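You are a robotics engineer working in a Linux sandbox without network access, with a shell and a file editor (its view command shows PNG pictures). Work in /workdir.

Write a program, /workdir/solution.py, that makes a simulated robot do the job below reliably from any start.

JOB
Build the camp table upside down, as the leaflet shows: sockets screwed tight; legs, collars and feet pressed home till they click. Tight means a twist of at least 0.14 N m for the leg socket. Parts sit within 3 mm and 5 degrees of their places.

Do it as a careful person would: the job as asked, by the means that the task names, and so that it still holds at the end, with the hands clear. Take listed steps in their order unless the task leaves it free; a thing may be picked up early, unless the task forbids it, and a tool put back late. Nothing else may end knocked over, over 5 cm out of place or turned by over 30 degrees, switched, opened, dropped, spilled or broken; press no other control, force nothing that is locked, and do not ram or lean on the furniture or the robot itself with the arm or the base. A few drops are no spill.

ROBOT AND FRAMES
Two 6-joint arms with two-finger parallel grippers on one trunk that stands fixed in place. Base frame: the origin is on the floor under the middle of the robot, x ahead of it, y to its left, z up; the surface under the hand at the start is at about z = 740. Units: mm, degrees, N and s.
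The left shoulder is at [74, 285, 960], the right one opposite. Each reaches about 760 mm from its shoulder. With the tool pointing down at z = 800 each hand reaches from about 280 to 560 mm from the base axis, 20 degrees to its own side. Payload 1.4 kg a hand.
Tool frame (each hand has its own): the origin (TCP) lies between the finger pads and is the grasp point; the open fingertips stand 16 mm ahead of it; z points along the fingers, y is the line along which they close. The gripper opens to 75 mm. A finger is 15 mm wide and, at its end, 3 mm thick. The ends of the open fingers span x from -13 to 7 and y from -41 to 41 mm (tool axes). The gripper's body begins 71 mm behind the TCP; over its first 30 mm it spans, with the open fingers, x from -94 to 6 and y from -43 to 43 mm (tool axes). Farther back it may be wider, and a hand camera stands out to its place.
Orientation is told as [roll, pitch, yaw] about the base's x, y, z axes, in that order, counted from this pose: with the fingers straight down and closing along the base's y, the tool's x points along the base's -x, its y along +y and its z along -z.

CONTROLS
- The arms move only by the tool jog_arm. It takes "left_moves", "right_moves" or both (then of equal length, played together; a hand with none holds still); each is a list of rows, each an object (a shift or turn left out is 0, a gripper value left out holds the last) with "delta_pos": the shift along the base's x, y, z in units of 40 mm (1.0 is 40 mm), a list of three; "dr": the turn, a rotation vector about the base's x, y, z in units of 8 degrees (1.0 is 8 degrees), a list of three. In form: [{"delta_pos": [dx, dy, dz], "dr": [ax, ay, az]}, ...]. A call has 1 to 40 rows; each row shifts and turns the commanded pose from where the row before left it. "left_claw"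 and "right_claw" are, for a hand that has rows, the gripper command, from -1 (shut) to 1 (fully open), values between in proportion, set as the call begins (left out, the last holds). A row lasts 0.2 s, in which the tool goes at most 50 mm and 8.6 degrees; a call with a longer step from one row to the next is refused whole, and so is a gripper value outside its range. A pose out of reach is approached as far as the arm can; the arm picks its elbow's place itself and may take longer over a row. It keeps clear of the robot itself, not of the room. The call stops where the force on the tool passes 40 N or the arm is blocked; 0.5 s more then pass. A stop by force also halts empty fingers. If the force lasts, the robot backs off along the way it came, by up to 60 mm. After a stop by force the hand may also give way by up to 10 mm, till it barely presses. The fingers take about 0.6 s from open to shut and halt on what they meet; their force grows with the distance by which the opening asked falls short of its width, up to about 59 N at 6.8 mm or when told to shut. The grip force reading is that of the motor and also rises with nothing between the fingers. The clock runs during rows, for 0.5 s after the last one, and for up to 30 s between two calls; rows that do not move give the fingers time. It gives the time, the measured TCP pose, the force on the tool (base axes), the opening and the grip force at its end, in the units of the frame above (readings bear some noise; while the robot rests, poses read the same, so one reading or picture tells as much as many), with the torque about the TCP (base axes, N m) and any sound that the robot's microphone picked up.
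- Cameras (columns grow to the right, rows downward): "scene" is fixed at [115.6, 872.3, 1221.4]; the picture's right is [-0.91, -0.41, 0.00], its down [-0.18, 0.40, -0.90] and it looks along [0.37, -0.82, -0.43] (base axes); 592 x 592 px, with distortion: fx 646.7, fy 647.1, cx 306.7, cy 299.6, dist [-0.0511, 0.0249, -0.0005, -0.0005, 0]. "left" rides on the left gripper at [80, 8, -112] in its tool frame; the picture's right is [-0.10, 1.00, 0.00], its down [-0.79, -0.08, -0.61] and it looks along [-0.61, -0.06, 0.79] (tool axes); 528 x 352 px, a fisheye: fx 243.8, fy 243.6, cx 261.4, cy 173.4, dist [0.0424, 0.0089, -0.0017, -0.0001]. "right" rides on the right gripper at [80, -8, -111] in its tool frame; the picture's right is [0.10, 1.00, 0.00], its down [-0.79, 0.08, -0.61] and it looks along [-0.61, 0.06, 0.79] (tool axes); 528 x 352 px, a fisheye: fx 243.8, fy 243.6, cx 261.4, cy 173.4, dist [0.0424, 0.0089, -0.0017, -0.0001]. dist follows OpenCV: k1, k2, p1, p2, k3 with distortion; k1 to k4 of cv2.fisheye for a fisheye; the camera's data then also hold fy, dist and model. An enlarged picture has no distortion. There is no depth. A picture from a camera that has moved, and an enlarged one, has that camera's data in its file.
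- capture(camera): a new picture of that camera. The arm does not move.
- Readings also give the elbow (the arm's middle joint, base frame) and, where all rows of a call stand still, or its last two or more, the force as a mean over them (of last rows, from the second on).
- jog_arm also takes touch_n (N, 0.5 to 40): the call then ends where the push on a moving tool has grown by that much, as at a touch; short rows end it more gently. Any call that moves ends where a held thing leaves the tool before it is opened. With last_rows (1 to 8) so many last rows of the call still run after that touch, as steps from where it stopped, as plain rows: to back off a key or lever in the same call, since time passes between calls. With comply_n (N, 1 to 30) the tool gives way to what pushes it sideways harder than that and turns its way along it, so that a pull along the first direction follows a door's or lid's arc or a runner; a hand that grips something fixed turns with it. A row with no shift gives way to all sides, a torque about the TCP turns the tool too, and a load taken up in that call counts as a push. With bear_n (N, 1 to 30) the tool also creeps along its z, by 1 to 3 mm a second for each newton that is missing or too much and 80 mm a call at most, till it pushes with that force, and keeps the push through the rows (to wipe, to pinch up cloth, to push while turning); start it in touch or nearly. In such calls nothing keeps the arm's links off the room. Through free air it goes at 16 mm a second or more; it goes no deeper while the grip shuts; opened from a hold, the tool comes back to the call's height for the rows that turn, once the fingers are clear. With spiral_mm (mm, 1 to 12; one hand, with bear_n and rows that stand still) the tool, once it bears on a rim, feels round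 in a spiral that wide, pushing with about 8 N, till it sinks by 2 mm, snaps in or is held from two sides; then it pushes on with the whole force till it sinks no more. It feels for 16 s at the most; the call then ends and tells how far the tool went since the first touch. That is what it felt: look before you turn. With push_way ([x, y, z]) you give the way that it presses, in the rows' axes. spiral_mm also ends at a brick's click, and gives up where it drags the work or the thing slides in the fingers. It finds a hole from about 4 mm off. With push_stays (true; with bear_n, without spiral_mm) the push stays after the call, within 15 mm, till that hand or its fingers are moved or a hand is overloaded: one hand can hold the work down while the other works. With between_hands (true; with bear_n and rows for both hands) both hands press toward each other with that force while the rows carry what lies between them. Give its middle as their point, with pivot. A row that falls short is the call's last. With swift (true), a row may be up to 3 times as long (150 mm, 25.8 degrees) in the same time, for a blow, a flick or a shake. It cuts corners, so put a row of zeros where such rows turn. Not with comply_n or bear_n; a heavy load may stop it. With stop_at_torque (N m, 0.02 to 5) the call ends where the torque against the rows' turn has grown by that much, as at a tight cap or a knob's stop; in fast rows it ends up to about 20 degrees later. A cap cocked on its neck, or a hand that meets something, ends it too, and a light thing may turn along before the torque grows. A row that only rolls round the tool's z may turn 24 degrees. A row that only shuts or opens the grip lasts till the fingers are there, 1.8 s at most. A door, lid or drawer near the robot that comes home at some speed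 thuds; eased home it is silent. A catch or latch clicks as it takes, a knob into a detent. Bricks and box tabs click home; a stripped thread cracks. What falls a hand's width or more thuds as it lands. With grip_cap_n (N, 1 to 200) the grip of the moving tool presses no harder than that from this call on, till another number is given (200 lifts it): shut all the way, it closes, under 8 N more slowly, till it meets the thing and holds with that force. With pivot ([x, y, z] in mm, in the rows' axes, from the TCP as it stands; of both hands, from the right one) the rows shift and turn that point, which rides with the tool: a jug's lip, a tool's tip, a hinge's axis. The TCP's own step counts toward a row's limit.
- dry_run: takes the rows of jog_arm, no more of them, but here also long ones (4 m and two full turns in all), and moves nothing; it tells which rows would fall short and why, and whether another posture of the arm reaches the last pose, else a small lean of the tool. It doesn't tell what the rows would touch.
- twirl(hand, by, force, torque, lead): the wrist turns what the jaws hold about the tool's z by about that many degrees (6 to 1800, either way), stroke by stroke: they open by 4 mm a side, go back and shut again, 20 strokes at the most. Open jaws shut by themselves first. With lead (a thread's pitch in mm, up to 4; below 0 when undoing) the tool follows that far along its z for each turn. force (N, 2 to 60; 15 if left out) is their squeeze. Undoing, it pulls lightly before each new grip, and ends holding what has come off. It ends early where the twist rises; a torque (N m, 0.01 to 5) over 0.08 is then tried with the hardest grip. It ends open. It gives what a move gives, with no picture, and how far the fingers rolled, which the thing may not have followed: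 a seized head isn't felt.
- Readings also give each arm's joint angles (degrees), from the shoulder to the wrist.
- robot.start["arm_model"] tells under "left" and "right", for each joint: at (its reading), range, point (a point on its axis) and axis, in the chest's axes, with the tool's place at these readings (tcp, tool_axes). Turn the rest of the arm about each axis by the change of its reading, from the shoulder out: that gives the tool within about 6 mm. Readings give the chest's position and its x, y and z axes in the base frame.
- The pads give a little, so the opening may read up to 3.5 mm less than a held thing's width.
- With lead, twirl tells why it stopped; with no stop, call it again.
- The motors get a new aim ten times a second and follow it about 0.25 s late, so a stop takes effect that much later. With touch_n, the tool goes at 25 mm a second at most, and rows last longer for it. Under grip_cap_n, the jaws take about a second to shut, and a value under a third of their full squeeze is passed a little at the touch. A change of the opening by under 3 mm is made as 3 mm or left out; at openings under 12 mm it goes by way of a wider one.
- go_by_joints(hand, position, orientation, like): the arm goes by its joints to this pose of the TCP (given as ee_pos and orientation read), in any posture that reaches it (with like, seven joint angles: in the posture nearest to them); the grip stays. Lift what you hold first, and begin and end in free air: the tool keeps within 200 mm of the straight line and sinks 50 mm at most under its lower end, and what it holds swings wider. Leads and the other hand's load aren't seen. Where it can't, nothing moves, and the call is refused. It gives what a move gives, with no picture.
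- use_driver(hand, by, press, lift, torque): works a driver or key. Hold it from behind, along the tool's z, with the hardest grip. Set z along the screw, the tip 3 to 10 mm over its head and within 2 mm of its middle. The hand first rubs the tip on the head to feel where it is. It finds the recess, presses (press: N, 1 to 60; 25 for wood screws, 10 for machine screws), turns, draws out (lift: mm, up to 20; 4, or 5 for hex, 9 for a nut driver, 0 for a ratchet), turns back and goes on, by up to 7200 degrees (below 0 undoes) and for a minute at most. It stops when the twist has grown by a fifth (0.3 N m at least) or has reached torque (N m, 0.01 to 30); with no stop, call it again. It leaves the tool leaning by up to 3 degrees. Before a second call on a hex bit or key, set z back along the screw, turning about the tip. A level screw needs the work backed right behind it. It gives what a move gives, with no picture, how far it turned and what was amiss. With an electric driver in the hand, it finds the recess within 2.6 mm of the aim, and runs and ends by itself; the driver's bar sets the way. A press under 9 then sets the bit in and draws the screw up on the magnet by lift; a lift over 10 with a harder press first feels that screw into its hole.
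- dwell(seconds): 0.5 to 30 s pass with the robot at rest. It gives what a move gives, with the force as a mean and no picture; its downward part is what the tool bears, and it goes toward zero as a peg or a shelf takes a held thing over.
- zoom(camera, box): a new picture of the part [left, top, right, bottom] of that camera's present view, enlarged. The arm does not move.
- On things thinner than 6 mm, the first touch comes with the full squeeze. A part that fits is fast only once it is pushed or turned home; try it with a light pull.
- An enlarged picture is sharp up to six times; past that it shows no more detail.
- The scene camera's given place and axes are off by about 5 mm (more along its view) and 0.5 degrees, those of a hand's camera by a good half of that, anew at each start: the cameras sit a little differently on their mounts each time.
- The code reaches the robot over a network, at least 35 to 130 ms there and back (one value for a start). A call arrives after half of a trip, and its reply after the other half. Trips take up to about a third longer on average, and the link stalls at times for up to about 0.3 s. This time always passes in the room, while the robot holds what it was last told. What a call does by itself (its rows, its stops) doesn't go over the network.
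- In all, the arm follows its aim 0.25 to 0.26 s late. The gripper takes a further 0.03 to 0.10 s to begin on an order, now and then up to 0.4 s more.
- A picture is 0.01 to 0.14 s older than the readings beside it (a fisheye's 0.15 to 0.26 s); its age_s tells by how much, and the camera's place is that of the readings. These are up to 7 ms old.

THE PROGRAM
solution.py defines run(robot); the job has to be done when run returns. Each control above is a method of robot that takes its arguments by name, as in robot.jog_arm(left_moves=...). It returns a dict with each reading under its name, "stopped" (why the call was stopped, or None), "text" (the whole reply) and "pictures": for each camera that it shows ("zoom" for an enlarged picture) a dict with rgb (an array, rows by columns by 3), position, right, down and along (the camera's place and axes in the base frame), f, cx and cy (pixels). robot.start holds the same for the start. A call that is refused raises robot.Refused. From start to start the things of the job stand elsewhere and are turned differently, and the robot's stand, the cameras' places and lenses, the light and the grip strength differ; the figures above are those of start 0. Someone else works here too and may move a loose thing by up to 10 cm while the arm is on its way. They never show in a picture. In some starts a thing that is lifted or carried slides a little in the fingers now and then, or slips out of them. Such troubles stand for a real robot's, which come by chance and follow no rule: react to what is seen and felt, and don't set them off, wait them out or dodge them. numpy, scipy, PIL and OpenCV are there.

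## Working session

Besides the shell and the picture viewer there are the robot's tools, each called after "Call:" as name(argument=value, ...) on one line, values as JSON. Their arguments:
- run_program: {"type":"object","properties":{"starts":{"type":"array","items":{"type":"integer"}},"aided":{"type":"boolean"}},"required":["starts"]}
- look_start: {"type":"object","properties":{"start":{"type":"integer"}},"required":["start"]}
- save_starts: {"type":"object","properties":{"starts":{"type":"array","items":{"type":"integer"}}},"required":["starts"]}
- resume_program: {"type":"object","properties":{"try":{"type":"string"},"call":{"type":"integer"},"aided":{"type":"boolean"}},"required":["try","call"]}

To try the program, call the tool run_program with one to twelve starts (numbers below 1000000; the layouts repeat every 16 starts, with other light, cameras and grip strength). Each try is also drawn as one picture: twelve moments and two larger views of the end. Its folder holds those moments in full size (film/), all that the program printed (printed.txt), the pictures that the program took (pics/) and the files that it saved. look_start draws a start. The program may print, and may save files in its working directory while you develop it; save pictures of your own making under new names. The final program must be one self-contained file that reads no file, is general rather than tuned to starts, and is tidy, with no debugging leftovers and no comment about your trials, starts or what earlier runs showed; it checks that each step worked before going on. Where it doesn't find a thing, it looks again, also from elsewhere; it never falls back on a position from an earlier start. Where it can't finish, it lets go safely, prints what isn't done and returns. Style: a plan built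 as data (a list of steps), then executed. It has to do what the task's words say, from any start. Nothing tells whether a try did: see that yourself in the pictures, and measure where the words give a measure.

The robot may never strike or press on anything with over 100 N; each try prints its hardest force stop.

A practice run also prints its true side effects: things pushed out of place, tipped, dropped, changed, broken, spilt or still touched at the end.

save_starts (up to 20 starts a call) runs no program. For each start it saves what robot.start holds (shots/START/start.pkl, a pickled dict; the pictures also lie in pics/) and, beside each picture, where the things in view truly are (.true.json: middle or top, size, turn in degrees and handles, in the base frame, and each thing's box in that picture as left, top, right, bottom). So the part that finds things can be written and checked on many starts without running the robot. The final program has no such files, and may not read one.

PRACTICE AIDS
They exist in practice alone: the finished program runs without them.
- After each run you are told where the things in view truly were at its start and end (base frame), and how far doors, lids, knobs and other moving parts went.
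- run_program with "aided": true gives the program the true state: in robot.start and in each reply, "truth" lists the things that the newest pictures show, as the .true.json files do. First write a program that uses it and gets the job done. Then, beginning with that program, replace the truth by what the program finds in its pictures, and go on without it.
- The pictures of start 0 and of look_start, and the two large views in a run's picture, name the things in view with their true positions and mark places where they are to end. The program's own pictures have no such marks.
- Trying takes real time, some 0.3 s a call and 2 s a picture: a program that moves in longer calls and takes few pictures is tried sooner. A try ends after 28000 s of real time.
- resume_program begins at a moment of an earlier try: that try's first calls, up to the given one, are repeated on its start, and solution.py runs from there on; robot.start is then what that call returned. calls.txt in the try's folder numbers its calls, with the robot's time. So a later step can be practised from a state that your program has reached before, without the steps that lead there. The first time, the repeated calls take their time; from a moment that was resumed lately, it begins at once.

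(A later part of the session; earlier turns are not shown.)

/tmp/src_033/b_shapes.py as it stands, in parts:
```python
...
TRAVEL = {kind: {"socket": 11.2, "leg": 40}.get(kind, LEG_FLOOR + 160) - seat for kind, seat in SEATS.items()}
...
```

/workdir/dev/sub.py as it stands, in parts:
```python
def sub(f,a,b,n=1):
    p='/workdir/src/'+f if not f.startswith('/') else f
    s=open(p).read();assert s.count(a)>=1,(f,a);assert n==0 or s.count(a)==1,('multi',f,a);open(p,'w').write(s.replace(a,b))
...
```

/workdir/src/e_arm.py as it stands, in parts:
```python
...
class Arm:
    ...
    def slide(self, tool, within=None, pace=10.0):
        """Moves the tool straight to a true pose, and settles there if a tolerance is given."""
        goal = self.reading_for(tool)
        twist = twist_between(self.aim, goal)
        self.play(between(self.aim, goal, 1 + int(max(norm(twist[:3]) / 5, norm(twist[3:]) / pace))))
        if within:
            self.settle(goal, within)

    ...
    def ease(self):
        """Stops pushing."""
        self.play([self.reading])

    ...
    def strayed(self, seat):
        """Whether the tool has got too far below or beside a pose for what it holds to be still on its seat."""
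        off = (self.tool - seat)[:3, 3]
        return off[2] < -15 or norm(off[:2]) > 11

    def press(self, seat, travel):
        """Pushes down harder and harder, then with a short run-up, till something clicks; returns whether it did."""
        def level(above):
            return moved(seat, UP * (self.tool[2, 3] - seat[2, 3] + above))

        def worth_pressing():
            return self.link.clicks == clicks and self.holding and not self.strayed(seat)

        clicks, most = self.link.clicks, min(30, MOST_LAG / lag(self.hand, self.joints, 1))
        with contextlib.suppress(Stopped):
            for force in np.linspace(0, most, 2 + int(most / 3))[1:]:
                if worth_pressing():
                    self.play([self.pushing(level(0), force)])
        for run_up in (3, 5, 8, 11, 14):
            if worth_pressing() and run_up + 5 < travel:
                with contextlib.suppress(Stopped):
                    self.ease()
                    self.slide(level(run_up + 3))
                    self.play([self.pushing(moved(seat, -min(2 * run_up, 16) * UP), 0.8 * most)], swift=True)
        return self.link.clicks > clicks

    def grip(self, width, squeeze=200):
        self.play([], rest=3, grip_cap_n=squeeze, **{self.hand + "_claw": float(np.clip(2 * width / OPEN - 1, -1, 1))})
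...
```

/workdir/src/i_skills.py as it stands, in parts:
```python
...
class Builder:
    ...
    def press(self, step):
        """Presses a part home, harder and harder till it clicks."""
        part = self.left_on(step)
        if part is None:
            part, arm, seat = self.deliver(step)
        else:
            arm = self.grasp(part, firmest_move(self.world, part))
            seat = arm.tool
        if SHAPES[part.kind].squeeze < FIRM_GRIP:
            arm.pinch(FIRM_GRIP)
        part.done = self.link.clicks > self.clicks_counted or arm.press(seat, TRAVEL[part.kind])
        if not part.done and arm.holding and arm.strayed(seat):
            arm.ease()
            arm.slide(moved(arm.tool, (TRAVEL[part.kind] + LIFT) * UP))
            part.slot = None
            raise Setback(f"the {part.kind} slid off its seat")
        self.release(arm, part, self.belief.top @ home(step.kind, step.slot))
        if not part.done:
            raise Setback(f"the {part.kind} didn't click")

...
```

```bash
cd /workdir && cat > /tmp/e3.py <<'E'
exec(open('/workdir/dev/sub.py').read())
sub('i_skills.py','''        part.done = self.link.clicks > self.clicks_counted or arm.press(seat, TRAVEL[part.kind])
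        if not part.done and arm.holding and arm.strayed(seat):
            arm.ease()
            arm.slide(''','''        if self.link.clicks == self.clicks_counted:
            arm.press(seat, TRAVEL[part.kind])
        astray = arm.holding and arm.strayed(seat)
        arm.ease()
        part.done = self.link.clicks > self.clicks_counted
        if astray and not part.done:
            arm.slide(''')
sub('e_arm.py','''till something clicks; returns whether it did."""''','''till something clicks."""''')
sub('e_arm.py','''        return self.link.clicks > clicks

''','''
''')
E
python /tmp/e3.py; python dev/lint.py; sed -n '/def press/,/def pinch/p' src/e_arm.py; rm -rf runs/028_* ; cp -r src /tmp/src_034; python build.py dev; N=3 OMP_NUM_THREADS=1 timeout 500 python dev/w3.py 033_start85/cp00.pkl 2>&1 | cut -c1-200 | tail
```

```text
unused ['run']
no attr set()
unused methods ['screw', 'thread']
lines 2616 long []
    def press(self, seat, travel):
        """Pushes down harder and harder, then with a short run-up, till something clicks."""
        def level(above):
            return moved(seat, UP * (self.tool[2, 3] - seat[2, 3] + above))

        def worth_pressing():
            return self.link.clicks == clicks and self.holding and not self.strayed(seat)

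        clicks, most = self.link.clicks, min(30, MOST_LAG / lag(self.hand, self.joints, 1))
        with contextlib.suppress(Stopped):
            for force in np.linspace(0, most, 2 + int(most / 3))[1:]:
                if worth_pressing():
                    self.play([self.pushing(level(0), force)])
        for run_up in (3, 5, 8, 11, 14):
            if worth_pressing() and run_up + 5 < travel:
                with contextlib.suppress(Stopped):
                    self.ease()
                    self.slide(level(run_up + 3))
                    self.play([self.pushing(moved(seat, -min(2 * run_up, 16) * UP), 0.8 * most)], swift=True)

    def grip(self, width, squeeze=200):
        self.play([], rest=3, grip_cap_n=squeeze, **{self.hand + "_claw": float(np.clip(2 * width / OPEN - 1, -1, 1))})

    def pinch(self, squeeze=200):
== 033_start85/cp00.pkl {'socket': 4, 'leg': 4, 'long brace': 2, 'short brace': 2, 'collar': 4, 'foot': 4}
    aside socket [425. -68. 764.] r pt100 ga100 w30 > [322, -193, 766] t96; open 44 q [32. 49. 82. 46. 89. -9.] gap [8.66] 14s
    aside socket [ 322. -173.  764.] r pt60 ga60 w24 > [320, -4, 750] t0; open 38 q [ 46.  53.  94.  62. 114. -34.] gap [3.94] 15s
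    final socket [320.  -4. 770.] l pt10 ga10 w24 > [518, 335, 756] t0;
  slow 15
    aside socket [ 422. -252.  753.] r pt100 ga100 w30 > [439, -82, 766] t96; open 44 q [  8.  38. 105.  34.  89. -17.] gap [8.82] 3s
    final socket [425. -68. 764.] l pt50 ga50 w24 > [520, 75, 756] t0;
    aside socket [ 479. -271.  753.] r pt90 ga90 w30 > [439, -82, 766] t96; open 44 q [ 1. 57. 71. 58. 87. 28.] gap [8.67] 2s
    final socket [425. -68. 764.] l pt50 ga50 w24 > [350, 73, 756] t0;
```

Call:
run_program(starts=[86,89,90,93,94,95,101,107,124,96,104,109])

```text
start 86: the program ran to its end; ended at 2167 s after 1407 calls; force stops 0; side effects: none; picture: runs/034_start86/film.png
truly, at the start (base frame, mm): long brace middle [485.0, 435.0, 763.0], turned 0.0 degrees; short brace middle [485.0, 319.0, 763.0], turned 0.0 degrees; long brace middle [485.0, 377.0, 763.0], turned 0.0 degrees; short brace middle [485.0, 261.0, 763.0], turned 0.0 degrees; leg socket middle [482.0, -231.0, 765.0], turned 0.0 degrees; table leg middle [600.0, -162.0, 831.0], turned -90.0 degrees; lock collar middle [440.0, -148.0, 757.0], turned -150.0 degrees; rubber foot middle [486.0, -138.0, 762.0], turned 106.0 degrees; leg socket middle [540.0, -240.0, 765.0], turned -3.0 degrees; table leg middle [600.0, -219.0, 831.0], turned -90.0 degrees; lock collar middle [309.0, -235.0, 746.0], turned 7.0 degrees; rubber foot middle [307.0, 5.0, 751.0], turned -64.0 degrees; leg socket middle [301.0, -132.0, 754.0], turned 113.0 degrees; table leg middle [600.0, -276.0, 831.0], turned -90.0 degrees; lock collar middle [440.0, -276.0, 757.0], turned -90.0 degrees; rubber foot middle [513.0, -330.0, 762.0], turned 145.0 degrees
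truly, at the end (base frame, mm): long brace middle [392.0, 66.0, 865.0], turned -99.0 degrees; short brace middle [496.0, 180.0, 875.0], turned -9.0 degrees; long brace middle [559.0, 38.0, 865.0], turned -99.0 degrees; short brace middle [454.0, -77.0, 875.0], turned -9.0 degrees; leg socket middle [370.0, -62.0, 777.0], turned 99.0 degrees; table leg middle [581.0, 166.0, 855.0], turned -8.0 degrees; lock collar middle [370.0, -62.0, 887.0], turned -138.0 degrees; rubber foot middle [538.0, -90.0, 931.0], turned 96.0 degrees; leg socket middle [538.0, -90.0, 777.0], turned -94.0 degrees; table leg middle [538.0, -90.0, 855.0], turned -70.0 degrees; lock collar middle [413.0, 194.0, 887.0], turned 77.0 degrees; rubber foot middle [581.0, 166.0, 931.0], turned -13.0 degrees; leg socket middle [581.0, 166.0, 777.0], turned 112.0 degrees; table leg middle [413.0, 194.0, 855.0], turned -20.0 degrees; lock collar middle [581.0, 166.0, 887.0], turned 5.0 degrees; rubber foot middle [413.0, 194.0, 931.0], turned -161.0 degrees

start 89: the program ran to its end; ended at 2364 s after 1531 calls; force stops 0; side effects: none; picture: runs/034_start89/film.png
truly, at the start (base frame, mm): long brace middle [385.0, 485.0, 763.0], turned 0.0 degrees; short brace middle [385.0, 369.0, 763.0], turned 0.0 degrees; long brace middle [385.0, 427.0, 763.0], turned 0.0 degrees; short brace middle [385.0, 311.0, 763.0], turned 0.0 degrees; leg socket middle [201.0, -325.0, 754.0], turned -130.0 degrees; table leg middle [500.0, -112.0, 831.0], turned -90.0 degrees; lock collar middle [317.0, -98.0, 757.0], turned -118.0 degrees; rubber foot middle [380.0, -88.0, 762.0], turned -29.0 degrees; leg socket middle [351.0, -356.0, 754.0], turned 123.0 degrees; table leg middle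 [500.0, -169.0, 831.0], turned -90.0 degrees; lock collar middle [461.0, -291.0, 757.0], turned -146.0 degrees; rubber foot middle [555.0, -293.0, 751.0], turned -60.0 degrees; leg socket middle [236.0, -94.0, 765.0], turned 44.0 degrees; table leg middle [500.0, -226.0, 831.0], turned -90.0 degrees; lock collar middle [340.0, -226.0, 757.0], turned -90.0 degrees; rubber foot middle [453.0, -241.0, 762.0], turned 176.0 degrees
truly, at the end (base frame, mm): long brace middle [313.0, 141.0, 865.0], turned -102.0 degrees; short brace middle [424.0, 251.0, 875.0], turned -12.0 degrees; long brace middle [479.0, 107.0, 865.0], turned -102.0 degrees; short brace middle [369.0, -3.0, 875.0], turned -12.0 degrees; leg socket middle [286.0, 15.0, 777.0], turned -47.0 degrees; table leg middle [506.0, 233.0, 855.0], turned -103.0 degrees; lock collar middle [340.0, 269.0, 887.0], turned -146.0 degrees; rubber foot middle [452.0, -21.0, 931.0], turned -29.0 degrees; leg socket middle [340.0, 269.0, 777.0], turned -144.0 degrees; table leg middle [452.0, -21.0, 855.0], turned -72.0 degrees; lock collar middle [506.0, 233.0, 887.0], turned -159.0 degrees; rubber foot middle [506.0, 233.0, 931.0], turned -12.0 degrees; leg socket middle [452.0, -21.0, 777.0], turned -126.0 degrees; table leg middle [340.0, 269.0, 855.0], turned -102.0 degrees; lock collar middle [452.0, -21.0, 887.0], turned -54.0 degrees; rubber foot middle [340.0, 269.0, 931.0], turned -148.0 degrees

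start 90: the program ran to its end; ended at 2014 s after 1290 calls; force stops 0; side effects: none; picture: runs/034_start90/film.png
truly, at the start (base frame, mm): long brace middle [485.0, 435.0, 763.0], turned 0.0 degrees; short brace middle [485.0, 319.0, 763.0], turned 0.0 degrees; long brace middle [485.0, 377.0, 763.0], turned 0.0 degrees; short brace middle [485.0, 261.0, 763.0], turned 0.0 degrees; leg socket middle [346.0, -293.0, 765.0], turned 178.0 degrees; table leg middle [600.0, -162.0, 831.0], turned -90.0 degrees; lock collar middle [426.0, -139.0, 757.0], turned -164.0 degrees; rubber foot middle [542.0, -144.0, 762.0], turned -115.0 degrees; leg socket middle [347.0, -347.0, 765.0], turned -178.0 degrees; table leg middle [600.0, -219.0, 831.0], turned -90.0 degrees; lock collar middle [571.0, -417.0, 746.0], turned -12.0 degrees; rubber foot middle [420.0, -233.0, 762.0], turned -5.0 degrees; leg socket middle [431.0, -419.0, 754.0], turned 156.0 degrees; table leg middle [600.0, -276.0, 831.0], turned -90.0 degrees; lock collar middle [440.0, -276.0, 757.0], turned -90.0 degrees; rubber foot middle [515.0, -276.0, 762.0], turned -90.0 degrees
truly, at the end (base frame, mm): long brace middle [381.0, 78.0, 865.0], turned -107.0 degrees; short brace middle [500.0, 177.0, 875.0], turned -17.0 degrees; long brace middle [543.0, 28.0, 865.0], turned -107.0 degrees; short brace middle [423.0, -72.0, 875.0], turned -17.0 degrees; leg socket middle [581.0, 152.0, 777.0], turned 100.0 degrees; table leg middle [581.0, 152.0, 855.0], turned 13.0 degrees; lock collar middle [581.0, 152.0, 887.0], turned -113.0 degrees; rubber foot middle [581.0, 152.0, 931.0], turned -62.0 degrees; leg socket middle [343.0, -47.0, 777.0], turned -83.0 degrees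; table leg middle [505.0, -97.0, 855.0], turned -77.0 degrees; lock collar middle [343.0, -47.0, 887.0], turned 41.0 degrees; rubber foot middle [505.0, -97.0, 931.0], turned 7.0 degrees; leg socket middle [419.0, 202.0, 777.0], turned 96.0 degrees; table leg middle [419.0, 202.0, 855.0], turned -38.0 degrees; lock collar middle [505.0, -97.0, 887.0], turned -67.0 degrees; rubber foot middle [419.0, 202.0, 931.0], turned -51.0 degrees

start 93: the program ran to its end; ended at 2048 s after 1223 calls; force stops 0; side effects: none; picture: runs/034_start93/film.png
truly, at the start (base frame, mm): long brace middle [385.0, 385.0, 763.0], turned 0.0 degrees; short brace middle [385.0, 269.0, 763.0], turned 0.0 degrees; long brace middle [385.0, 327.0, 763.0], turned 0.0 degrees; short brace middle [385.0, 211.0, 763.0], turned 0.0 degrees; leg socket middle [462.0, -431.0, 761.0], turned -86.0 degrees; table leg middle [500.0, -212.0, 831.0], turned -90.0 degrees; lock collar middle [328.0, -209.0, 757.0], turned 15.0 degrees; leg socket middle [238.0, -444.0, 754.0], turned -111.0 degrees; table leg middle [500.0, -269.0, 831.0], turned -90.0 degrees; lock collar middle [615.0, -370.0, 746.0], turned -60.0 degrees; rubber foot middle [269.0, -375.0, 762.0], turned -147.0 degrees; leg socket middle [339.0, -437.0, 759.0], turned -45.0 degrees; table leg middle [500.0, -326.0, 831.0], turned -90.0 degrees; lock collar middle [340.0, -326.0, 757.0], turned -90.0 degrees; rubber foot middle [381.0, -336.0, 762.0], turned 31.0 degrees; leg socket middle [239.0, -281.0, 765.0], turned -155.0 degrees
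truly, at the end (base frame, mm): long brace middle [340.0, 56.0, 865.0], turned -107.0 degrees; short brace middle [459.0, 156.0, 875.0], turned -17.0 degrees; long brace middle [504.0, 8.0, 865.0], turned -107.0 degrees; short brace middle [384.0, -93.0, 875.0], turned -17.0 degrees; leg socket middle [466.0, -117.0, 777.0], turned 168.0 degrees; table leg middle [541.0, 132.0, 855.0], turned -108.0 degrees; lock collar middle [541.0, 132.0, 887.0], turned 46.0 degrees; rubber foot middle [541.0, 132.0, 931.0], turned 74.0 degrees; leg socket middle [378.0, 181.0, 777.0], turned -152.0 degrees; table leg middle [466.0, -117.0, 855.0], turned -77.0 degrees; lock collar middle [303.0, -68.0, 887.0], turned -21.0 degrees; rubber foot middle [303.0, -68.0, 931.0], turned -32.0 degrees; leg socket middle [303.0, -68.0, 777.0], turned -35.0 degrees; table leg middle [378.0, 181.0, 855.0], turned -18.0 degrees; lock collar middle [378.0, 181.0, 887.0], turned -88.0 degrees; rubber foot middle [466.0, -117.0, 931.0], turned 65.0 degrees

start 94: the program ran to its end; ended at 2206 s after 1319 calls; force stops 0; side effects: none; picture: runs/034_start94/film.png
truly, at the start (base frame, mm): long brace middle [385.0, 435.0, 763.0], turned 0.0 degrees; short brace middle [385.0, 319.0, 763.0], turned 0.0 degrees; long brace middle [385.0, 377.0, 763.0], turned 0.0 degrees; short brace middle [385.0, 261.0, 763.0], turned 0.0 degrees; leg socket middle [203.0, -374.0, 754.0], turned 159.0 degrees; table leg middle [500.0, -162.0, 831.0], turned -90.0 degrees; lock collar middle [318.0, -152.0, 757.0], turned 95.0 degrees; rubber foot middle [373.0, -148.0, 762.0], turned 90.0 degrees; leg socket middle [305.0, -396.0, 754.0], turned -99.0 degrees; table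 leg middle [500.0, -219.0, 831.0], turned -90.0 degrees; lock collar middle [218.0, 9.0, 751.0], turned -59.0 degrees; rubber foot middle [349.0, -211.0, 762.0], turned -178.0 degrees; leg socket middle [447.0, -181.0, 765.0], turned 46.0 degrees; table leg middle [500.0, -276.0, 831.0], turned -90.0 degrees; lock collar middle [454.0, -283.0, 757.0], turned 49.0 degrees; rubber foot middle [444.0, -330.0, 762.0], turned 98.0 degrees
truly, at the end (base frame, mm): long brace middle [338.0, 87.0, 865.0], turned -100.0 degrees; short brace middle [444.0, 201.0, 875.0], turned -10.0 degrees; long brace middle [506.0, 58.0, 865.0], turned -100.0 degrees; short brace middle [401.0, -56.0, 875.0], turned -10.0 degrees; leg socket middle [317.0, -41.0, 777.0], turned -164.0 degrees; table leg middle [528.0, 187.0, 855.0], turned -90.0 degrees; lock collar middle [528.0, 187.0, 887.0], turned 136.0 degrees; rubber foot middle [528.0, 187.0, 931.0], turned 112.0 degrees; leg socket middle [360.0, 215.0, 777.0], turned -55.0 degrees; table leg middle [484.0, -69.0, 855.0], turned -70.0 degrees; lock collar middle [484.0, -69.0, 887.0], turned 122.0 degrees; rubber foot middle [484.0, -69.0, 931.0], turned -178.0 degrees; leg socket middle [528.0, 187.0, 777.0], turned -133.0 degrees; table leg middle [360.0, 215.0, 855.0], turned -90.0 degrees; lock collar middle [317.0, -41.0, 887.0], turned 81.0 degrees; rubber foot middle [360.0, 215.0, 931.0], turned 165.0 degrees

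start 95: the program ran to its end; ended at 2178 s after 1386 calls; force stops 0; side effects: none; picture: runs/034_start95/film.png
truly, at the start (base frame, mm): long brace middle [435.0, 435.0, 763.0], turned 0.0 degrees; short brace middle [435.0, 319.0, 763.0], turned 0.0 degrees; long brace middle [435.0, 377.0, 763.0], turned 0.0 degrees; short brace middle [435.0, 261.0, 763.0], turned 0.0 degrees; leg socket middle [512.0, -441.0, 754.0], turned -89.0 degrees; table leg middle [550.0, -162.0, 831.0], turned -90.0 degrees; lock collar middle [390.0, -162.0, 757.0], turned -90.0 degrees; rubber foot middle [483.0, -154.0, 762.0], turned -60.0 degrees; leg socket middle [302.0, -171.0, 765.0], turned 109.0 degrees; table leg middle [550.0, -219.0, 831.0], turned -90.0 degrees; lock collar middle [278.0, -401.0, 746.0], turned 144.0 degrees; rubber foot middle [379.0, -341.0, 762.0], turned 78.0 degrees; leg socket middle [294.0, -239.0, 765.0], turned -29.0 degrees; table leg middle [550.0, -276.0, 831.0], turned -90.0 degrees; lock collar middle [484.0, -288.0, 757.0], turned 38.0 degrees; rubber foot middle [434.0, -266.0, 762.0], turned -131.0 degrees
truly, at the end (base frame, mm): long brace middle [348.0, 78.0, 865.0], turned 76.0 degrees; short brace middle [462.0, 183.0, 875.0], turned -14.0 degrees; long brace middle [513.0, 36.0, 865.0], turned -104.0 degrees; short brace middle [398.0, -69.0, 875.0], turned -14.0 degrees; leg socket middle [316.0, -48.0, 777.0], turned -68.0 degrees; table leg middle [544.0, 163.0, 855.0], turned -104.0 degrees; lock collar middle [544.0, 163.0, 887.0], turned -75.0 degrees; rubber foot middle [544.0, 163.0, 931.0], turned -34.0 degrees; leg socket middle [544.0, 163.0, 777.0], turned -101.0 degrees;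 table leg middle [481.0, -89.0, 855.0], turned -75.0 degrees; lock collar middle [316.0, -48.0, 887.0], turned -130.0 degrees; rubber foot middle [316.0, -48.0, 931.0], turned 105.0 degrees; leg socket middle [481.0, -89.0, 777.0], turned 163.0 degrees; table leg middle [380.0, 204.0, 855.0], turned -22.0 degrees; lock collar middle [481.0, -89.0, 887.0], turned 61.0 degrees; rubber foot middle [380.0, 204.0, 931.0], turned -92.0 degrees

start 101: the program ran to its end; ended at 2354 s after 1367 calls; force stops 0; side effects: none; picture: runs/034_start101/film.png
truly, at the start (base frame, mm): long brace middle [435.0, 585.0, 763.0], turned 0.0 degrees; short brace middle [435.0, 469.0, 763.0], turned 0.0 degrees; long brace middle [435.0, 527.0, 763.0], turned 0.0 degrees; short brace middle [435.0, 411.0, 763.0], turned 0.0 degrees; leg socket middle [282.0, 217.0, 765.0], turned 103.0 degrees; table leg middle [550.0, -12.0, 831.0], turned -90.0 degrees; lock collar middle [390.0, -12.0, 757.0], turned -90.0 degrees; rubber foot middle [484.0, -15.0, 762.0], turned 33.0 degrees; leg socket middle [476.0, -275.0, 754.0], turned -92.0 degrees; table leg middle [550.0, -69.0, 831.0], turned -90.0 degrees; lock collar middle [290.0, 145.0, 757.0], turned -35.0 degrees; rubber foot middle [381.0, -206.0, 762.0], turned -41.0 degrees; leg socket middle [631.0, -115.0, 754.0], turned 8.0 degrees; table leg middle [550.0, -126.0, 831.0], turned -90.0 degrees; lock collar middle [513.0, -123.0, 757.0], turned 151.0 degrees; rubber foot middle [411.0, -141.0, 762.0], turned 29.0 degrees
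truly, at the end (base frame, mm): long brace middle [335.0, 220.0, 865.0], turned -100.0 degrees; short brace middle [442.0, 333.0, 875.0], turned -10.0 degrees; long brace middle [501.0, 189.0, 865.0], turned -100.0 degrees; short brace middle [395.0, 77.0, 875.0], turned -10.0 degrees; leg socket middle [525.0, 317.0, 777.0], turned -100.0 degrees; table leg middle [358.0, 348.0, 855.0], turned -120.0 degrees; lock collar middle [525.0, 317.0, 887.0], turned -64.0 degrees; rubber foot middle [525.0, 317.0, 931.0], turned 30.0 degrees; leg socket middle [311.0, 92.0, 777.0], turned -115.0 degrees; table leg middle [478.0, 61.0, 855.0], turned -78.0 degrees; lock collar middle [478.0, 61.0, 887.0], turned -26.0 degrees; rubber foot middle [311.0, 92.0, 931.0], turned 0.0 degrees; leg socket middle [358.0, 348.0, 777.0], turned -30.0 degrees; table leg middle [525.0, 317.0, 855.0], turned -60.0 degrees; lock collar middle [358.0, 348.0, 887.0], turned 143.0 degrees; rubber foot middle [478.0, 61.0, 931.0], turned 50.0 degrees

start 107: the program ran to its end; ended at 2131 s after 1286 calls; force stops 0; side effects: none; picture: runs/034_start107/film.png
truly, at the start (base frame, mm): long brace middle [435.0, 385.0, 763.0], turned 0.0 degrees; short brace middle [435.0, 269.0, 763.0], turned 0.0 degrees; long brace middle [435.0, 327.0, 763.0], turned 0.0 degrees; short brace middle [435.0, 211.0, 763.0], turned 0.0 degrees; leg socket middle [237.0, -100.0, 760.0], turned 167.0 degrees; table leg middle [550.0, -212.0, 831.0], turned -90.0 degrees; lock collar middle [371.0, -220.0, 757.0], turned -92.0 degrees; rubber foot middle [481.0, -204.0, 762.0], turned -90.0 degrees; leg socket middle [615.0, -301.0, 754.0], turned -50.0 degrees; table leg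 middle [550.0, -269.0, 831.0], turned -90.0 degrees; lock collar middle [588.0, -489.0, 746.0], turned 20.0 degrees; rubber foot middle [608.0, -398.0, 751.0], turned -3.0 degrees; leg socket middle [298.0, -294.0, 765.0], turned -44.0 degrees; table leg middle [550.0, -326.0, 831.0], turned -90.0 degrees; lock collar middle [390.0, -326.0, 757.0], turned -90.0 degrees; rubber foot middle [465.0, -326.0, 762.0], turned -90.0 degrees
truly, at the end (base frame, mm): long brace middle [337.0, 41.0, 865.0], turned -106.0 degrees; short brace middle [453.0, 142.0, 875.0], turned -16.0 degrees; long brace middle [500.0, -5.0, 865.0], turned -106.0 degrees; short brace middle [383.0, -107.0, 875.0], turned -16.0 degrees; leg socket middle [536.0, 120.0, 777.0], turned -147.0 degrees; table leg middle [536.0, 120.0, 855.0], turned -56.0 degrees; lock collar middle [536.0, 120.0, 887.0], turned -90.0 degrees; rubber foot middle [536.0, 120.0, 931.0], turned -66.0 degrees; leg socket middle [372.0, 166.0, 777.0], turned -179.0 degrees; table leg middle [301.0, -84.0, 855.0], turned -65.0 degrees; lock collar middle [301.0, -84.0, 887.0], turned 83.0 degrees; rubber foot middle [372.0, 166.0, 931.0], turned 66.0 degrees; leg socket middle [301.0, -84.0, 777.0], turned 96.0 degrees; table leg middle [465.0, -131.0, 855.0], turned -81.0 degrees; lock collar middle [465.0, -131.0, 887.0], turned -65.0 degrees; rubber foot middle [465.0, -131.0, 931.0], turned -65.0 degrees

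start 124: the program ran to its end; ended at 2469 s after 1545 calls; force stops 0; side effects: none; picture: runs/034_start124/film.png
truly, at the start (base frame, mm): long brace middle [535.0, 335.0, 763.0], turned 0.0 degrees; short brace middle [535.0, 219.0, 763.0], turned 0.0 degrees; long brace middle [535.0, 277.0, 763.0], turned 0.0 degrees; short brace middle [535.0, 161.0, 763.0], turned 0.0 degrees; leg socket middle [721.0, -338.0, 754.0], turned 21.0 degrees; table leg middle [650.0, -262.0, 831.0], turned -90.0 degrees; lock collar middle [476.0, -241.0, 757.0], turned 168.0 degrees; rubber foot middle [564.0, -250.0, 762.0], turned 127.0 degrees; leg socket middle [585.0, -493.0, 754.0], turned -167.0 degrees; table leg middle [650.0, -319.0, 831.0], turned -90.0 degrees; lock collar middle [390.0, -202.0, 757.0], turned -46.0 degrees; rubber foot middle [359.0, -105.0, 751.0], turned -65.0 degrees; leg socket middle [513.0, -325.0, 765.0], turned -158.0 degrees; table leg middle [650.0, -376.0, 831.0], turned -90.0 degrees; lock collar middle [521.0, -371.0, 757.0], turned 156.0 degrees; rubber foot middle [565.0, -376.0, 762.0], turned -90.0 degrees
truly, at the end (base frame, mm): long brace middle [406.0, -40.0, 865.0], turned -97.0 degrees; short brace middle [506.0, 79.0, 875.0], turned -7.0 degrees; long brace middle [574.0, -60.0, 865.0], turned -97.0 degrees; short brace middle [474.0, -179.0, 875.0], turned -7.0 degrees; leg socket middle [421.0, 89.0, 777.0], turned -28.0 degrees; table leg middle [421.0, 89.0, 855.0], turned -48.0 degrees; lock collar middle [590.0, 69.0, 887.0], turned 163.0 degrees; rubber foot middle [559.0, -189.0, 931.0], turned 80.0 degrees; leg socket middle [559.0, -189.0, 777.0], turned -113.0 degrees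; table leg middle [559.0, -189.0, 855.0], turned -69.0 degrees; lock collar middle [421.0, 89.0, 887.0], turned -71.0 degrees; rubber foot middle [590.0, 69.0, 931.0], turned -84.0 degrees; leg socket middle [590.0, 69.0, 777.0], turned 131.0 degrees; table leg middle [590.0, 69.0, 855.0], turned -43.0 degrees; lock collar middle [559.0, -189.0, 887.0], turned 171.0 degrees; rubber foot middle [421.0, 89.0, 931.0], turned -31.0 degrees

start 96: the program ran to its end; ended at 2046 s after 1220 calls; force stops 0; side effects: none; picture: runs/034_start96/film.png
truly, at the start (base frame, mm): long brace middle [435.0, 435.0, 763.0], turned 0.0 degrees; short brace middle [435.0, 319.0, 763.0], turned 0.0 degrees; long brace middle [435.0, 377.0, 763.0], turned 0.0 degrees; short brace middle [435.0, 261.0, 763.0], turned 0.0 degrees; leg socket middle [369.0, -227.0, 765.0], turned 128.0 degrees; table leg middle [550.0, -162.0, 831.0], turned -90.0 degrees; lock collar middle [374.0, -164.0, 757.0], turned 56.0 degrees; rubber foot middle [465.0, -162.0, 762.0], turned -90.0 degrees; leg socket middle [516.0, -404.0, 754.0], turned 124.0 degrees; table leg middle [550.0, -219.0, 831.0], turned -90.0 degrees; lock collar middle [440.0, -224.0, 757.0], turned 167.0 degrees; rubber foot middle [570.0, -423.0, 751.0], turned -133.0 degrees; leg socket middle [628.0, -298.0, 754.0], turned -20.0 degrees; table leg middle [550.0, -276.0, 831.0], turned -90.0 degrees; lock collar middle [443.0, -318.0, 757.0], turned 43.0 degrees; rubber foot middle [512.0, -288.0, 762.0], turned -141.0 degrees
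truly, at the end (base frame, mm): long brace middle [360.0, 66.0, 865.0], turned -102.0 degrees; short brace middle [471.0, 174.0, 875.0], turned -12.0 degrees; long brace middle [526.0, 29.0, 865.0], turned -102.0 degrees; short brace middle [414.0, -80.0, 875.0], turned -12.0 degrees; leg socket middle [554.0, 156.0, 777.0], turned -152.0 degrees; table leg middle [554.0, 156.0, 855.0], turned -21.0 degrees; lock collar middle [554.0, 156.0, 887.0], turned 87.0 degrees; rubber foot middle [554.0, 156.0, 931.0], turned -82.0 degrees; leg socket middle [498.0, -98.0, 777.0], turned 167.0 degrees; table leg middle [498.0, -98.0, 855.0], turned -73.0 degrees; lock collar middle [498.0, -98.0, 887.0], turned -174.0 degrees; rubber foot middle [332.0, -61.0, 931.0], turned -87.0 degrees; leg socket middle [388.0, 193.0, 777.0], turned 3.0 degrees; table leg middle [332.0, -61.0, 855.0], turned -53.0 degrees; lock collar middle [388.0, 193.0, 887.0], turned 89.0 degrees; rubber foot middle [498.0, -98.0, 931.0], turned -111.0 degrees

start 104: the program ran to its end; ended at 2252 s after 1333 calls; force stops 0; side effects: none; picture: runs/034_start104/film.png
truly, at the start (base frame, mm): long brace middle [485.0, 435.0, 763.0], turned 0.0 degrees; short brace middle [485.0, 319.0, 763.0], turned 0.0 degrees; long brace middle [485.0, 377.0, 763.0], turned 0.0 degrees; short brace middle [485.0, 261.0, 763.0], turned 0.0 degrees; leg socket middle [286.0, -136.0, 753.0], turned -149.0 degrees; table leg middle [600.0, -162.0, 831.0], turned -90.0 degrees; lock collar middle [449.0, -148.0, 757.0], turned 145.0 degrees; rubber foot middle [515.0, -162.0, 762.0], turned -90.0 degrees; leg socket middle [394.0, -226.0, 765.0], turned -158.0 degrees; table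 leg middle [600.0, -219.0, 831.0], turned -90.0 degrees; lock collar middle [450.0, -392.0, 746.0], turned 10.0 degrees; rubber foot middle [661.0, -243.0, 751.0], turned -117.0 degrees; leg socket middle [512.0, -427.0, 754.0], turned -163.0 degrees; table leg middle [600.0, -276.0, 831.0], turned -90.0 degrees; lock collar middle [508.0, -294.0, 757.0], turned 55.0 degrees; rubber foot middle [552.0, -276.0, 762.0], turned 32.0 degrees
truly, at the end (base frame, mm): long brace middle [396.0, 84.0, 865.0], turned -106.0 degrees; short brace middle [514.0, 185.0, 875.0], turned -16.0 degrees; long brace middle [558.0, 36.0, 865.0], turned -106.0 degrees; short brace middle [440.0, -64.0, 875.0], turned -16.0 degrees; leg socket middle [595.0, 161.0, 777.0], turned 39.0 degrees; table leg middle [595.0, 161.0, 855.0], turned -16.0 degrees; lock collar middle [522.0, -88.0, 887.0], turned 142.0 degrees; rubber foot middle [432.0, 209.0, 931.0], turned -63.0 degrees; leg socket middle [522.0, -88.0, 777.0], turned 106.0 degrees; table leg middle [522.0, -88.0, 855.0], turned -77.0 degrees; lock collar middle [359.0, -40.0, 887.0], turned 45.0 degrees; rubber foot middle [595.0, 161.0, 931.0], turned -91.0 degrees; leg socket middle [359.0, -40.0, 777.0], turned 137.0 degrees; table leg middle [432.0, 209.0, 855.0], turned -37.0 degrees; lock collar middle [595.0, 161.0, 887.0], turned 144.0 degrees; rubber foot middle [522.0, -88.0, 931.0], turned 59.0 degrees

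start 109: the program ran to its end; ended at 2146 s after 1317 calls; force stops 0; side effects: none; picture: runs/034_start109/film.png
truly, at the start (base frame, mm): long brace middle [385.0, 385.0, 763.0], turned 0.0 degrees; short brace middle [385.0, 269.0, 763.0], turned 0.0 degrees; long brace middle [385.0, 327.0, 763.0], turned 0.0 degrees; short brace middle [385.0, 211.0, 763.0], turned 0.0 degrees; leg socket middle [462.0, -431.0, 761.0], turned -86.0 degrees; table leg middle [500.0, -212.0, 831.0], turned -90.0 degrees; lock collar middle [328.0, -209.0, 757.0], turned 15.0 degrees; leg socket middle [238.0, -444.0, 754.0], turned -111.0 degrees; table leg middle [500.0, -269.0, 831.0], turned -90.0 degrees; lock collar middle [615.0, -370.0, 746.0], turned -60.0 degrees; rubber foot middle [269.0, -375.0, 762.0], turned -147.0 degrees; leg socket middle [339.0, -437.0, 759.0], turned -45.0 degrees; table leg middle [500.0, -326.0, 831.0], turned -90.0 degrees; lock collar middle [340.0, -326.0, 757.0], turned -90.0 degrees; rubber foot middle [381.0, -336.0, 762.0], turned 31.0 degrees; leg socket middle [239.0, -281.0, 765.0], turned -155.0 degrees
truly, at the end (base frame, mm): long brace middle [312.0, 25.0, 865.0], turned -97.0 degrees; short brace middle [412.0, 144.0, 875.0], turned -7.0 degrees; long brace middle [481.0, 4.0, 865.0], turned -97.0 degrees; short brace middle [381.0, -115.0, 875.0], turned -7.0 degrees; leg socket middle [466.0, -125.0, 777.0], turned -147.0 degrees; table leg middle [496.0, 133.0, 855.0], turned -100.0 degrees; lock collar middle [496.0, 133.0, 887.0], turned 39.0 degrees; rubber foot middle [496.0, 133.0, 931.0], turned 72.0 degrees; leg socket middle [328.0, 153.0, 777.0], turned -147.0 degrees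; table leg middle [466.0, -125.0, 855.0], turned -78.0 degrees; lock collar middle [297.0, -105.0, 887.0], turned -21.0 degrees; rubber foot middle [328.0, 153.0, 931.0], turned -5.0 degrees; leg socket middle [297.0, -105.0, 777.0], turned 130.0 degrees; table leg middle [328.0, 153.0, 855.0], turned -28.0 degrees; lock collar middle [328.0, 153.0, 887.0], turned -77.0 degrees; rubber foot middle [466.0, -125.0, 931.0], turned 68.0 degrees
```

```bash
cd /workdir && grep -E "FAILED|CRASH|CAPPED|END|Not done|built" runs/034_start*/out.txt | cut -c1-190; cat runs/034_start*/out.txt | grep -E "^\[[0-9]+ [0-9]+\] +\. " | sed -E 's/^\[[0-9]+ [0-9]+\] +\. ([a-z_]+) .* w [0-9.]+ ?/\1: /' | grep -vE ": $" | sed -E 's/[0-9]+(\.[0-9]+)?/N/g; s/(left|right)/H/g' | cut -c1-190 | sort | uniq -c | sort -rn | head -40; grep -c "heard: snap" runs/034_start*/out.txt | tr '\n' ' '
```

```text
runs/034_start101/out.txt:The table is built.
runs/034_start101/out.txt:[1367 2354] END pics 321 cpu 390
runs/034_start104/out.txt:[1129 1938] FAILED _perform2 foot/1 a foot isn't where it should be
runs/034_start104/out.txt:The table is built.
runs/034_start104/out.txt:[1333 2252] END pics 310 cpu 299
runs/034_start107/out.txt:[788 1408] FAILED _perform2 long brace/0 the long brace is stuck on the legs
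runs/034_start107/out.txt:The table is built.
runs/034_start107/out.txt:[1286 2131] END pics 305 cpu 331
runs/034_start109/out.txt:[378 710] FAILED _perform2 socket/2 the right arm was stopped: it can go no farther that way
runs/034_start109/out.txt:[1275 2082] FAILED _perform2 foot/2 a foot isn't where it should be
runs/034_start109/out.txt:The table is built.
runs/034_start109/out.txt:[1317 2146] END pics 310 cpu 304
runs/034_start124/out.txt:[678 1187] FAILED _perform2 socket/3 a pose is out of the left arm's reach
runs/034_start124/out.txt:[679 1188]     FAILED slide [ 423.2 -238.9  798.3] a pose is out of the left arm's reach
runs/034_start124/out.txt:[1022 1769] FAILED _perform2 long brace/2 the long brace is stuck on the legs
runs/034_start124/out.txt:[1034 1792] FAILED _perform2 long brace/2 a pose is out of the right arm's reach
runs/034_start124/out.txt:The table is built.
runs/034_start124/out.txt:[1545 2468] END pics 380 cpu 415
runs/034_start86/out.txt:[1341 2073] FAILED _perform2 foot/3 the foot didn't click
runs/034_start86/out.txt:The table is built.
runs/034_start86/out.txt:[1407 2167] END pics 321 cpu 281
runs/034_start89/out.txt:[943 1559] FAILED _perform2 collar/1 a collar isn't where it should be
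runs/034_start89/out.txt:[1228 1952] FAILED _perform2 foot/1 the foot didn't go on
runs/034_start89/out.txt:[1324 2076] FAILED _perform2 foot/0 the foot didn't go on
runs/034_start89/out.txt:The table is built.
runs/034_start89/out.txt:[1531 2364] END pics 369 cpu 359
runs/034_start90/out.txt:The table is built.
runs/034_start90/out.txt:[1290 2014] END pics 299 cpu 265
runs/034_start93/out.txt:The table is built.
runs/034_start93/out.txt:[1223 2048] END pics 287 cpu 271
runs/034_start94/out.txt:[1036 1801] FAILED _perform2 collar/0 the collar didn't click
runs/034_start94/out.txt:The table is built.
runs/034_start94/out.txt:[1319 2206] END pics 309 cpu 306
runs/034_start95/out.txt:[363 636] FAILED _perform2 socket/2 something is in the right hand's way
runs/034_start95/out.txt:[845 1432] FAILED _perform2 long brace/2 the long brace is stuck on the legs
runs/034_start95/out.txt:[1233 1954] FAILED _perform2 foot/0 the foot didn't go on
runs/034_start95/out.txt:[1300 2058] FAILED _perform2 foot/2 a foot isn't where it should be
runs/034_start95/out.txt:The table is built.
runs/034_start95/out.txt:[1386 2178] END pics 329 cpu 319
runs/034_start96/out.txt:The table is built.
runs/034_start96/out.txt:[1220 2046] END pics 293 cpu 290
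    143 press: heard: snap
      8 press: stopped in row N (H hand): the arm was blocked; the commanded pose is now the measured one
      4 twist: stopped in row N (H hand): the held thing H the tool; the commanded pose is now the measured one
      1 slide: H hand out of reach, approached as far as the arm can: row N (row N: the arm would meet the other arm; short by N mm and N degrees)
      1 press: stopped in row N (H hand): the arm was blocked (hand on something outside); the commanded pose is now the measured one
      1 press: heard: snap stopped in row N (H hand): the arm was blocked; the commanded pose is now the measured one
runs/034_start101/out.txt:12 runs/034_start104/out.txt:12 runs/034_start107/out.txt:12 runs/034_start109/out.txt:12 runs/034_start124/out.txt:12 runs/034_start86/out.txt:12 runs/034_start89/out.txt:12 runs/034_start90/out.txt:12 runs/034_start93/out.txt:12 runs/034_start94/out.txt:12 runs/034_start95/out.txt:12 runs/034_start96/out.txt:12 
```

```bash
cd /workdir && f(){ W=260 dev/o $1 $2 $3 all | grep -vE "obs |fit leg|  sd" | sed -E 's/lag \[[^]]*\]//; s/ +/ /g' | cut -c1-230; }; f 034_start109 368 392; echo; f 034_start95 356 372; echo; f 034_start124 664 690; echo; grep -H -B3 -A6 "something outside" runs/034_start*/out.txt | sed -E 's/ +/ /g' | cut -c1-230
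```

```text
[368 697] . seek [ 278.8 -105.2 807.5] F [-0.4 -0.5 0.1] Mz 0.01 w 23.8
[369 698] . seek [ 278. -106.9 804.5] F [-0.2 -0.6 0.6] Mz -0.04 w 23.8
[370 700] . seek [ 278. -106.9 804.2] F [ 0.1 0.2 -0.1] Mz 0.03 w 23.8
[370 700] = True
[370 700] lower [ 278. -106.5 797.4] 3.60
[371 700] = 4.05
[371 700] = [ 278. -106.5 797.4]
[371 700] bring_in_reach right <socket right 2>
[371 700] drag [54.9 0. 0. ]
[372 704] . drag [ 327.8 -108.7 803. ] F [-2.4 -1.8 -0.4] Mz -0.01 w 23.8
[373 705] . drag [ 330.2 -109. 801.8] F [-1.3 -0.1 -1.1] Mz 0.01 w 23.8
[374 706] . ease [ 329.2 -108.7 802.5] F [-0.5 0. 0.2] Mz -0.02 w 23.8
[374 706] = [50.2 -2.3 0. ]
[375 706] release right <socket right 2> [ 324.7 -114.8 761.8]
[376 708] . ease [ 329. -107.9 802.3] F [-0.7 -0.7 0.3] Mz 0.03 w 23.8
[377 709] . grip [ 328.7 -108.1 802.3] F [ 0.2 0.9 -0.1] Mz 0.01 w 37.8
[378 710] . slide [327.3 -98.3 811.7] F [-0.7 -1.6 1.2] Mz 0.02 w 37.8 right hand out of reach, approached as far as the arm can: row 3 (row 3: the arm would meet the other arm; short by 8.0 mm and 0.0 degrees)
[378 710] SETBACK the right arm was stopped: it can go no farther that way
[378 710] FAILED _perform2 socket/2 the right arm was stopped: it can go no farther that way
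[378 710] recover
[381 721] CHECKPOINT cp03 pics 114 cpu 125
[381 721] perform socket/3
[381 721] screw socket/3
[381 721] deliver socket/3
[381 721] route socket [ 232.4 -444.7 755.4] [M(right ga100- w30 [9.4 0. 7.7] S[421.6 -15.1 774.5]t96) M(left ga50- w24 [ 7.3 0. 38.5] S[321.6 145.4 758.2]t0)] 3s
[381 721] shift_aside <socket board None> M(right ga100- w30 [9.4 0. 7.7] S[421.6 -15.1 774.5]t96)
[381 721] grasp <socket board None> M(right ga100- w30 [9.4 0. 7.7] S[421.6 -15.1 774.5]t96)
[382 725] . grip [396.5 9.8 894.5] F [0.1 0.7 0.6] Mz 0.01 w 43.8
[384 730] remeasure right <socket board None>
[385 730] refit socket [ 233. -445.4 755.4] tilt 96.6 q0.89 v1.0 moved [-0.1 0.1 -0.5 -0.1 -1. -0. ]
[385 730] = True
[390 737] . grip [ 242.5 -446.8 765.6] F [-1.3 -0.4 -0.1] Mz 0.03 w 28.9
[391 738] place right <socket right None> S[421.6 -15.1 774.5]t96
[391 738] hover right <socket right None> S[421.6 -15.1 774.5]t96

[357 628] fit stud [319.3 -60.9 771.2] tilt 0.0 q0.90 n35 moved [ 0. -0. -0. 0.3 -0.5 1.1]
[357 628] fit stud [319. -60.4 770. ] tilt 0.0 q0.00 n0 moved [0. 0. 0. 0. 0. 0.]
[357 628] fit socket [318.8 -59.7 785.5] tilt 0.6 q0.83 n78 moved [-0.3 -0.3 0. -0.8 1.1 -0.1]
[357 628] sd [ 9.9 6.9 14.8 6.6 11.8 11.4] eyes [-114. 215. 139.]
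[360 632] fit stud [319.3 -60.8 771.2] tilt 0.0 q0.95 n36 moved [ 0. 0. -0. 0.1 -0.7 1.3]
[360 632] fit stud [319.2 -60.1 770. ] tilt 0.0 q0.00 n0 moved [0. 0. 0. 0. 0. 0.]
[360 632] fit stud [319.2 -60.9 770.9] tilt 0.0 q0.92 n26 moved [-0. -0. -0. -0. -0.8 1. ]
[360 632] fit socket [319.5 -60.2 785.1] tilt 1.7 q0.79 n161 moved [-1.2 -1. -0.1 -0.3 0.6 -0.6]
[360 632] sd [ 5.7 4.3 14.5 1.7 2.8 6.6] eyes [-115. 216. 140.] [120. 196. 161.]
[360 632] = [[0. 0. ]
[362 635] . settle [322.5 -74.9 810.2] F [-3.3 -0.6 7.7] Mz -0.34 w 24.4
[363 636] SETBACK something is in the right hand's way
[363 636] FAILED _perform2 socket/2 something is in the right hand's way
[363 636] recover
[363 636] free_hand right
[364 637] . ease [322.8 -75.2 811. ] F [ 0. -1. 1.6] Mz 0.03 w 24.4
[365 638] put_away right <socket right None>
[365 638] place right <socket right None> S[422.4 -1.3 775.1]t96
[365 638] hover right <socket right None> S[422.4 -1.3 775.1]t96
[368 649] measure_hold right <socket right None>
[369 649] fit socket [400.1 -24.1 823. ] tilt 97.1 q0.42 n74 moved [-0.1 0.1 -0. 0.2 0.1 4.8]
[369 649] fit socket [423.1 0.1 808. ] tilt 96.7 q0.93 n81 moved [-0.5 0.3 0.8 -0.7 2.4 0.4]
[369 649] = True
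[370 651] = <function Builder.hover.<locals>.above at 0x7fa33be2cd60>
[370 651] lower [398.5 -24.8 785.6] -1
[371 652] = -0.35
[371 652] = [398.5 -24.8 785.6]
[371 652] release right <socket right None> [422.2 -0.9 775.3]
[372 653] . ease [397.4 -22.9 786.2] F [ 0. -0.5 -0.4] Mz 0.02 w 24.4

[664 1163] measure_hold right <socket right None>
[665 1163] fit socket [ 427.9 -251.4 815.2] tilt 96.2 q1.00 n75 moved [ 0.1 -0.9 -0.1 0.3 0. 0.2]
[665 1163] = True
[666 1165] = <function Builder.hover.<locals>.above at 0x7f7d09047560>
[666 1165] lower [ 427.3 -251.6 779.1] -1
[667 1166] = -0.24
[667 1166] = [ 427.3 -251.6 779.1]
[667 1166] release right <socket right None> [ 422.1 -272.9 768.5]
[668 1168] . ease [ 432.5 -251.8 779.5] F [-2. 0. 0.4] Mz -0.02 w 39.4
[669 1169] . grip [ 432.2 -251.7 779.9] F [-0.4 -0.3 -0.1] Mz -0.01 w 47.5
[670 1170] route socket [ 422.1 -253. 766.3] [M(left ga50- w24 [ 7.3 0. 34.7] S[438.3 93.6 758.2]t0)] 1s
[670 1170] grasp <socket board None> M(left ga50- w24 [ 7.3 0. 34.7] S[438.3 93.6 758.2]t0)
[671 1172] . grip [ 311.2 303.1 1240.2] F [ 0.7 -0.3 -0.2] Mz 0.04 w 38.6
[674 1182] remeasure left <socket board None>
[675 1182] refit socket [ 421.9 -252.9 766.3] tilt 95.9 q0.86 v0.5 moved [ 0.5 -0. -1.6 -0.2 0.2 0.1]
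[675 1182] = True
[678 1187] . grip [ 423.9 -238.5 773.4] F [ 0.4 -1.2 0.9] Mz 0.0 w 23.0
[678 1187] SETBACK a pose is out of the left arm's reach
[678 1187] FAILED _perform2 socket/3 a pose is out of the left arm's reach
[678 1187] recover
[678 1187] free_hand left
[679 1188] . ease [ 423.2 -238.9 773.3] F [0.2 2. 1.9] Mz -0.02 w 23.0
[679 1188] FAILED slide [ 423.2 -238.9 798.3] a pose is out of the left arm's reach
[679 1188] put_away left <socket left None>
[679 1188] place left <socket left None> S[526.6 -32.9 774.5]t96
[679 1188] hover left <socket left None> S[526.6 -32.9 774.5]t96
[681 1191] measure_hold left <socket left None>
[682 1191] fit socket [499. -9.5 807.7] tilt 93.8 q0.94 n63 moved [ 1.2 1.2 0. -0.1 -0. 0.3]
[682 1191] = True
[683 1193] = <function Builder.hover.<locals>.above at 0x7f7d09047ec0>
[683 1193] lower [502.4 -8.7 779.1] -1
[684 1194] = -0.58
[684 1194] = [502.4 -8.7 779.1]
[684 1194] release left <socket left None> [526.6 -32.9 774.7]
[685 1195] . ease [504.5 -7.5 778.9] F [ 1. 0.1 -0.6] Mz -0.05 w 23.0
[686 1197] . grip [504.6 -7.4 778.7] F [ 0.5 -1.1 -1.1] Mz 0.05 w 37.8
[690 1208] CHECKPOINT cp04 pics 206 cpu 213
[690 1208] perform socket/3
[690 1208] screw socket/3
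[690 1208] deliver socket/3
[690 1208] route socket [512.6 -19. 772.5] [M(left ga50- w24 [ 7.3 0. 38.5] S[438.4 93.3 758.4]t0)] 0s
[690 1208] grasp <socket top None> M(left ga50- w24 [ 7.3 0. 38.5] S[438.4 93.3 758.4]t0)

runs/034_start94/out.txt-[1014 1773] . press [469.4 -75.5 892.6] lag [ -2.8 4.3 0.3 -12.6 -6.4 -21.8] F [3. 1.6 0.7] Mz -0.04 w 19.4
runs/034_start94/out.txt-[1015 1774] . press [468.6 -74.9 891.2] lag [ -5.6 7.8 0.4 -22.9 -14.2 -40.5] F [1.6 1. 2.7] Mz -0.03 w 19.4
runs/034_start94/out.txt-[1016 1775] . press [467.7 -74.7 889.8] lag [ -8. 11.4 0.6 -34.2 -22.5 -59.8] F [2.6 0.4 7.6] Mz -0.03 w 19.4
runs/034_start94/out.txt:[1017 1776] . press [473.2 -72.6 900.8] lag [0. 0. 0. 0. 0. 0.] F [0.4 0.4 0.9] Mz -0.05 w 19.4 stopped in row 2 (right hand): the arm was blocked (hand on something outside); the commanded pose is now the
runs/034_start94/out.txt-[1018 1778] . ease [473.1 -72.5 900.5] lag [ 0. -0.1 -0. 0.1 -0.1 0.3] F [ 0.7 0.8 -0.2] Mz -0.03 w 19.4
runs/034_start94/out.txt-[1020 1780] . press [463.5 -75.6 887.2] lag [ -7.7 11.6 0.7 -32.9 -23.5 -65.6] F [-4.6 -3.1 13.6] Mz 0.1 w 19.4
runs/034_start94/out.txt-[1021 1781] . ease [465.2 -75.1 892.7] lag [-0.2 0.6 0.4 -1.7 -0.4 -5.5] F [-1. -0.4 1.3] Mz 0.01 w 19.4
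runs/034_start94/out.txt-[1023 1784] . press [469.4 -73.8 886.1] lag [ -8.8 12.7 1.1 -38.8 -25.2 -68.5] F [-5.5 -2. 16. ] Mz 0.02 w 19.4
runs/034_start94/out.txt-[1024 1785] . ease [471.9 -72.5 891.7] lag [-0.2 0.5 0.7 -2.6 -1.3 -5.5] F [-3.1 -1.4 4.2] Mz 0.07 w 19.4
runs/034_start94/out.txt-[1026 1787] . press [472.1 -73.1 886. ] lag [ -8.8 13. 1.3 -41.8 -26. -74. ] F [-5. -3.9 13.6] Mz 0.03 w 19.4
```

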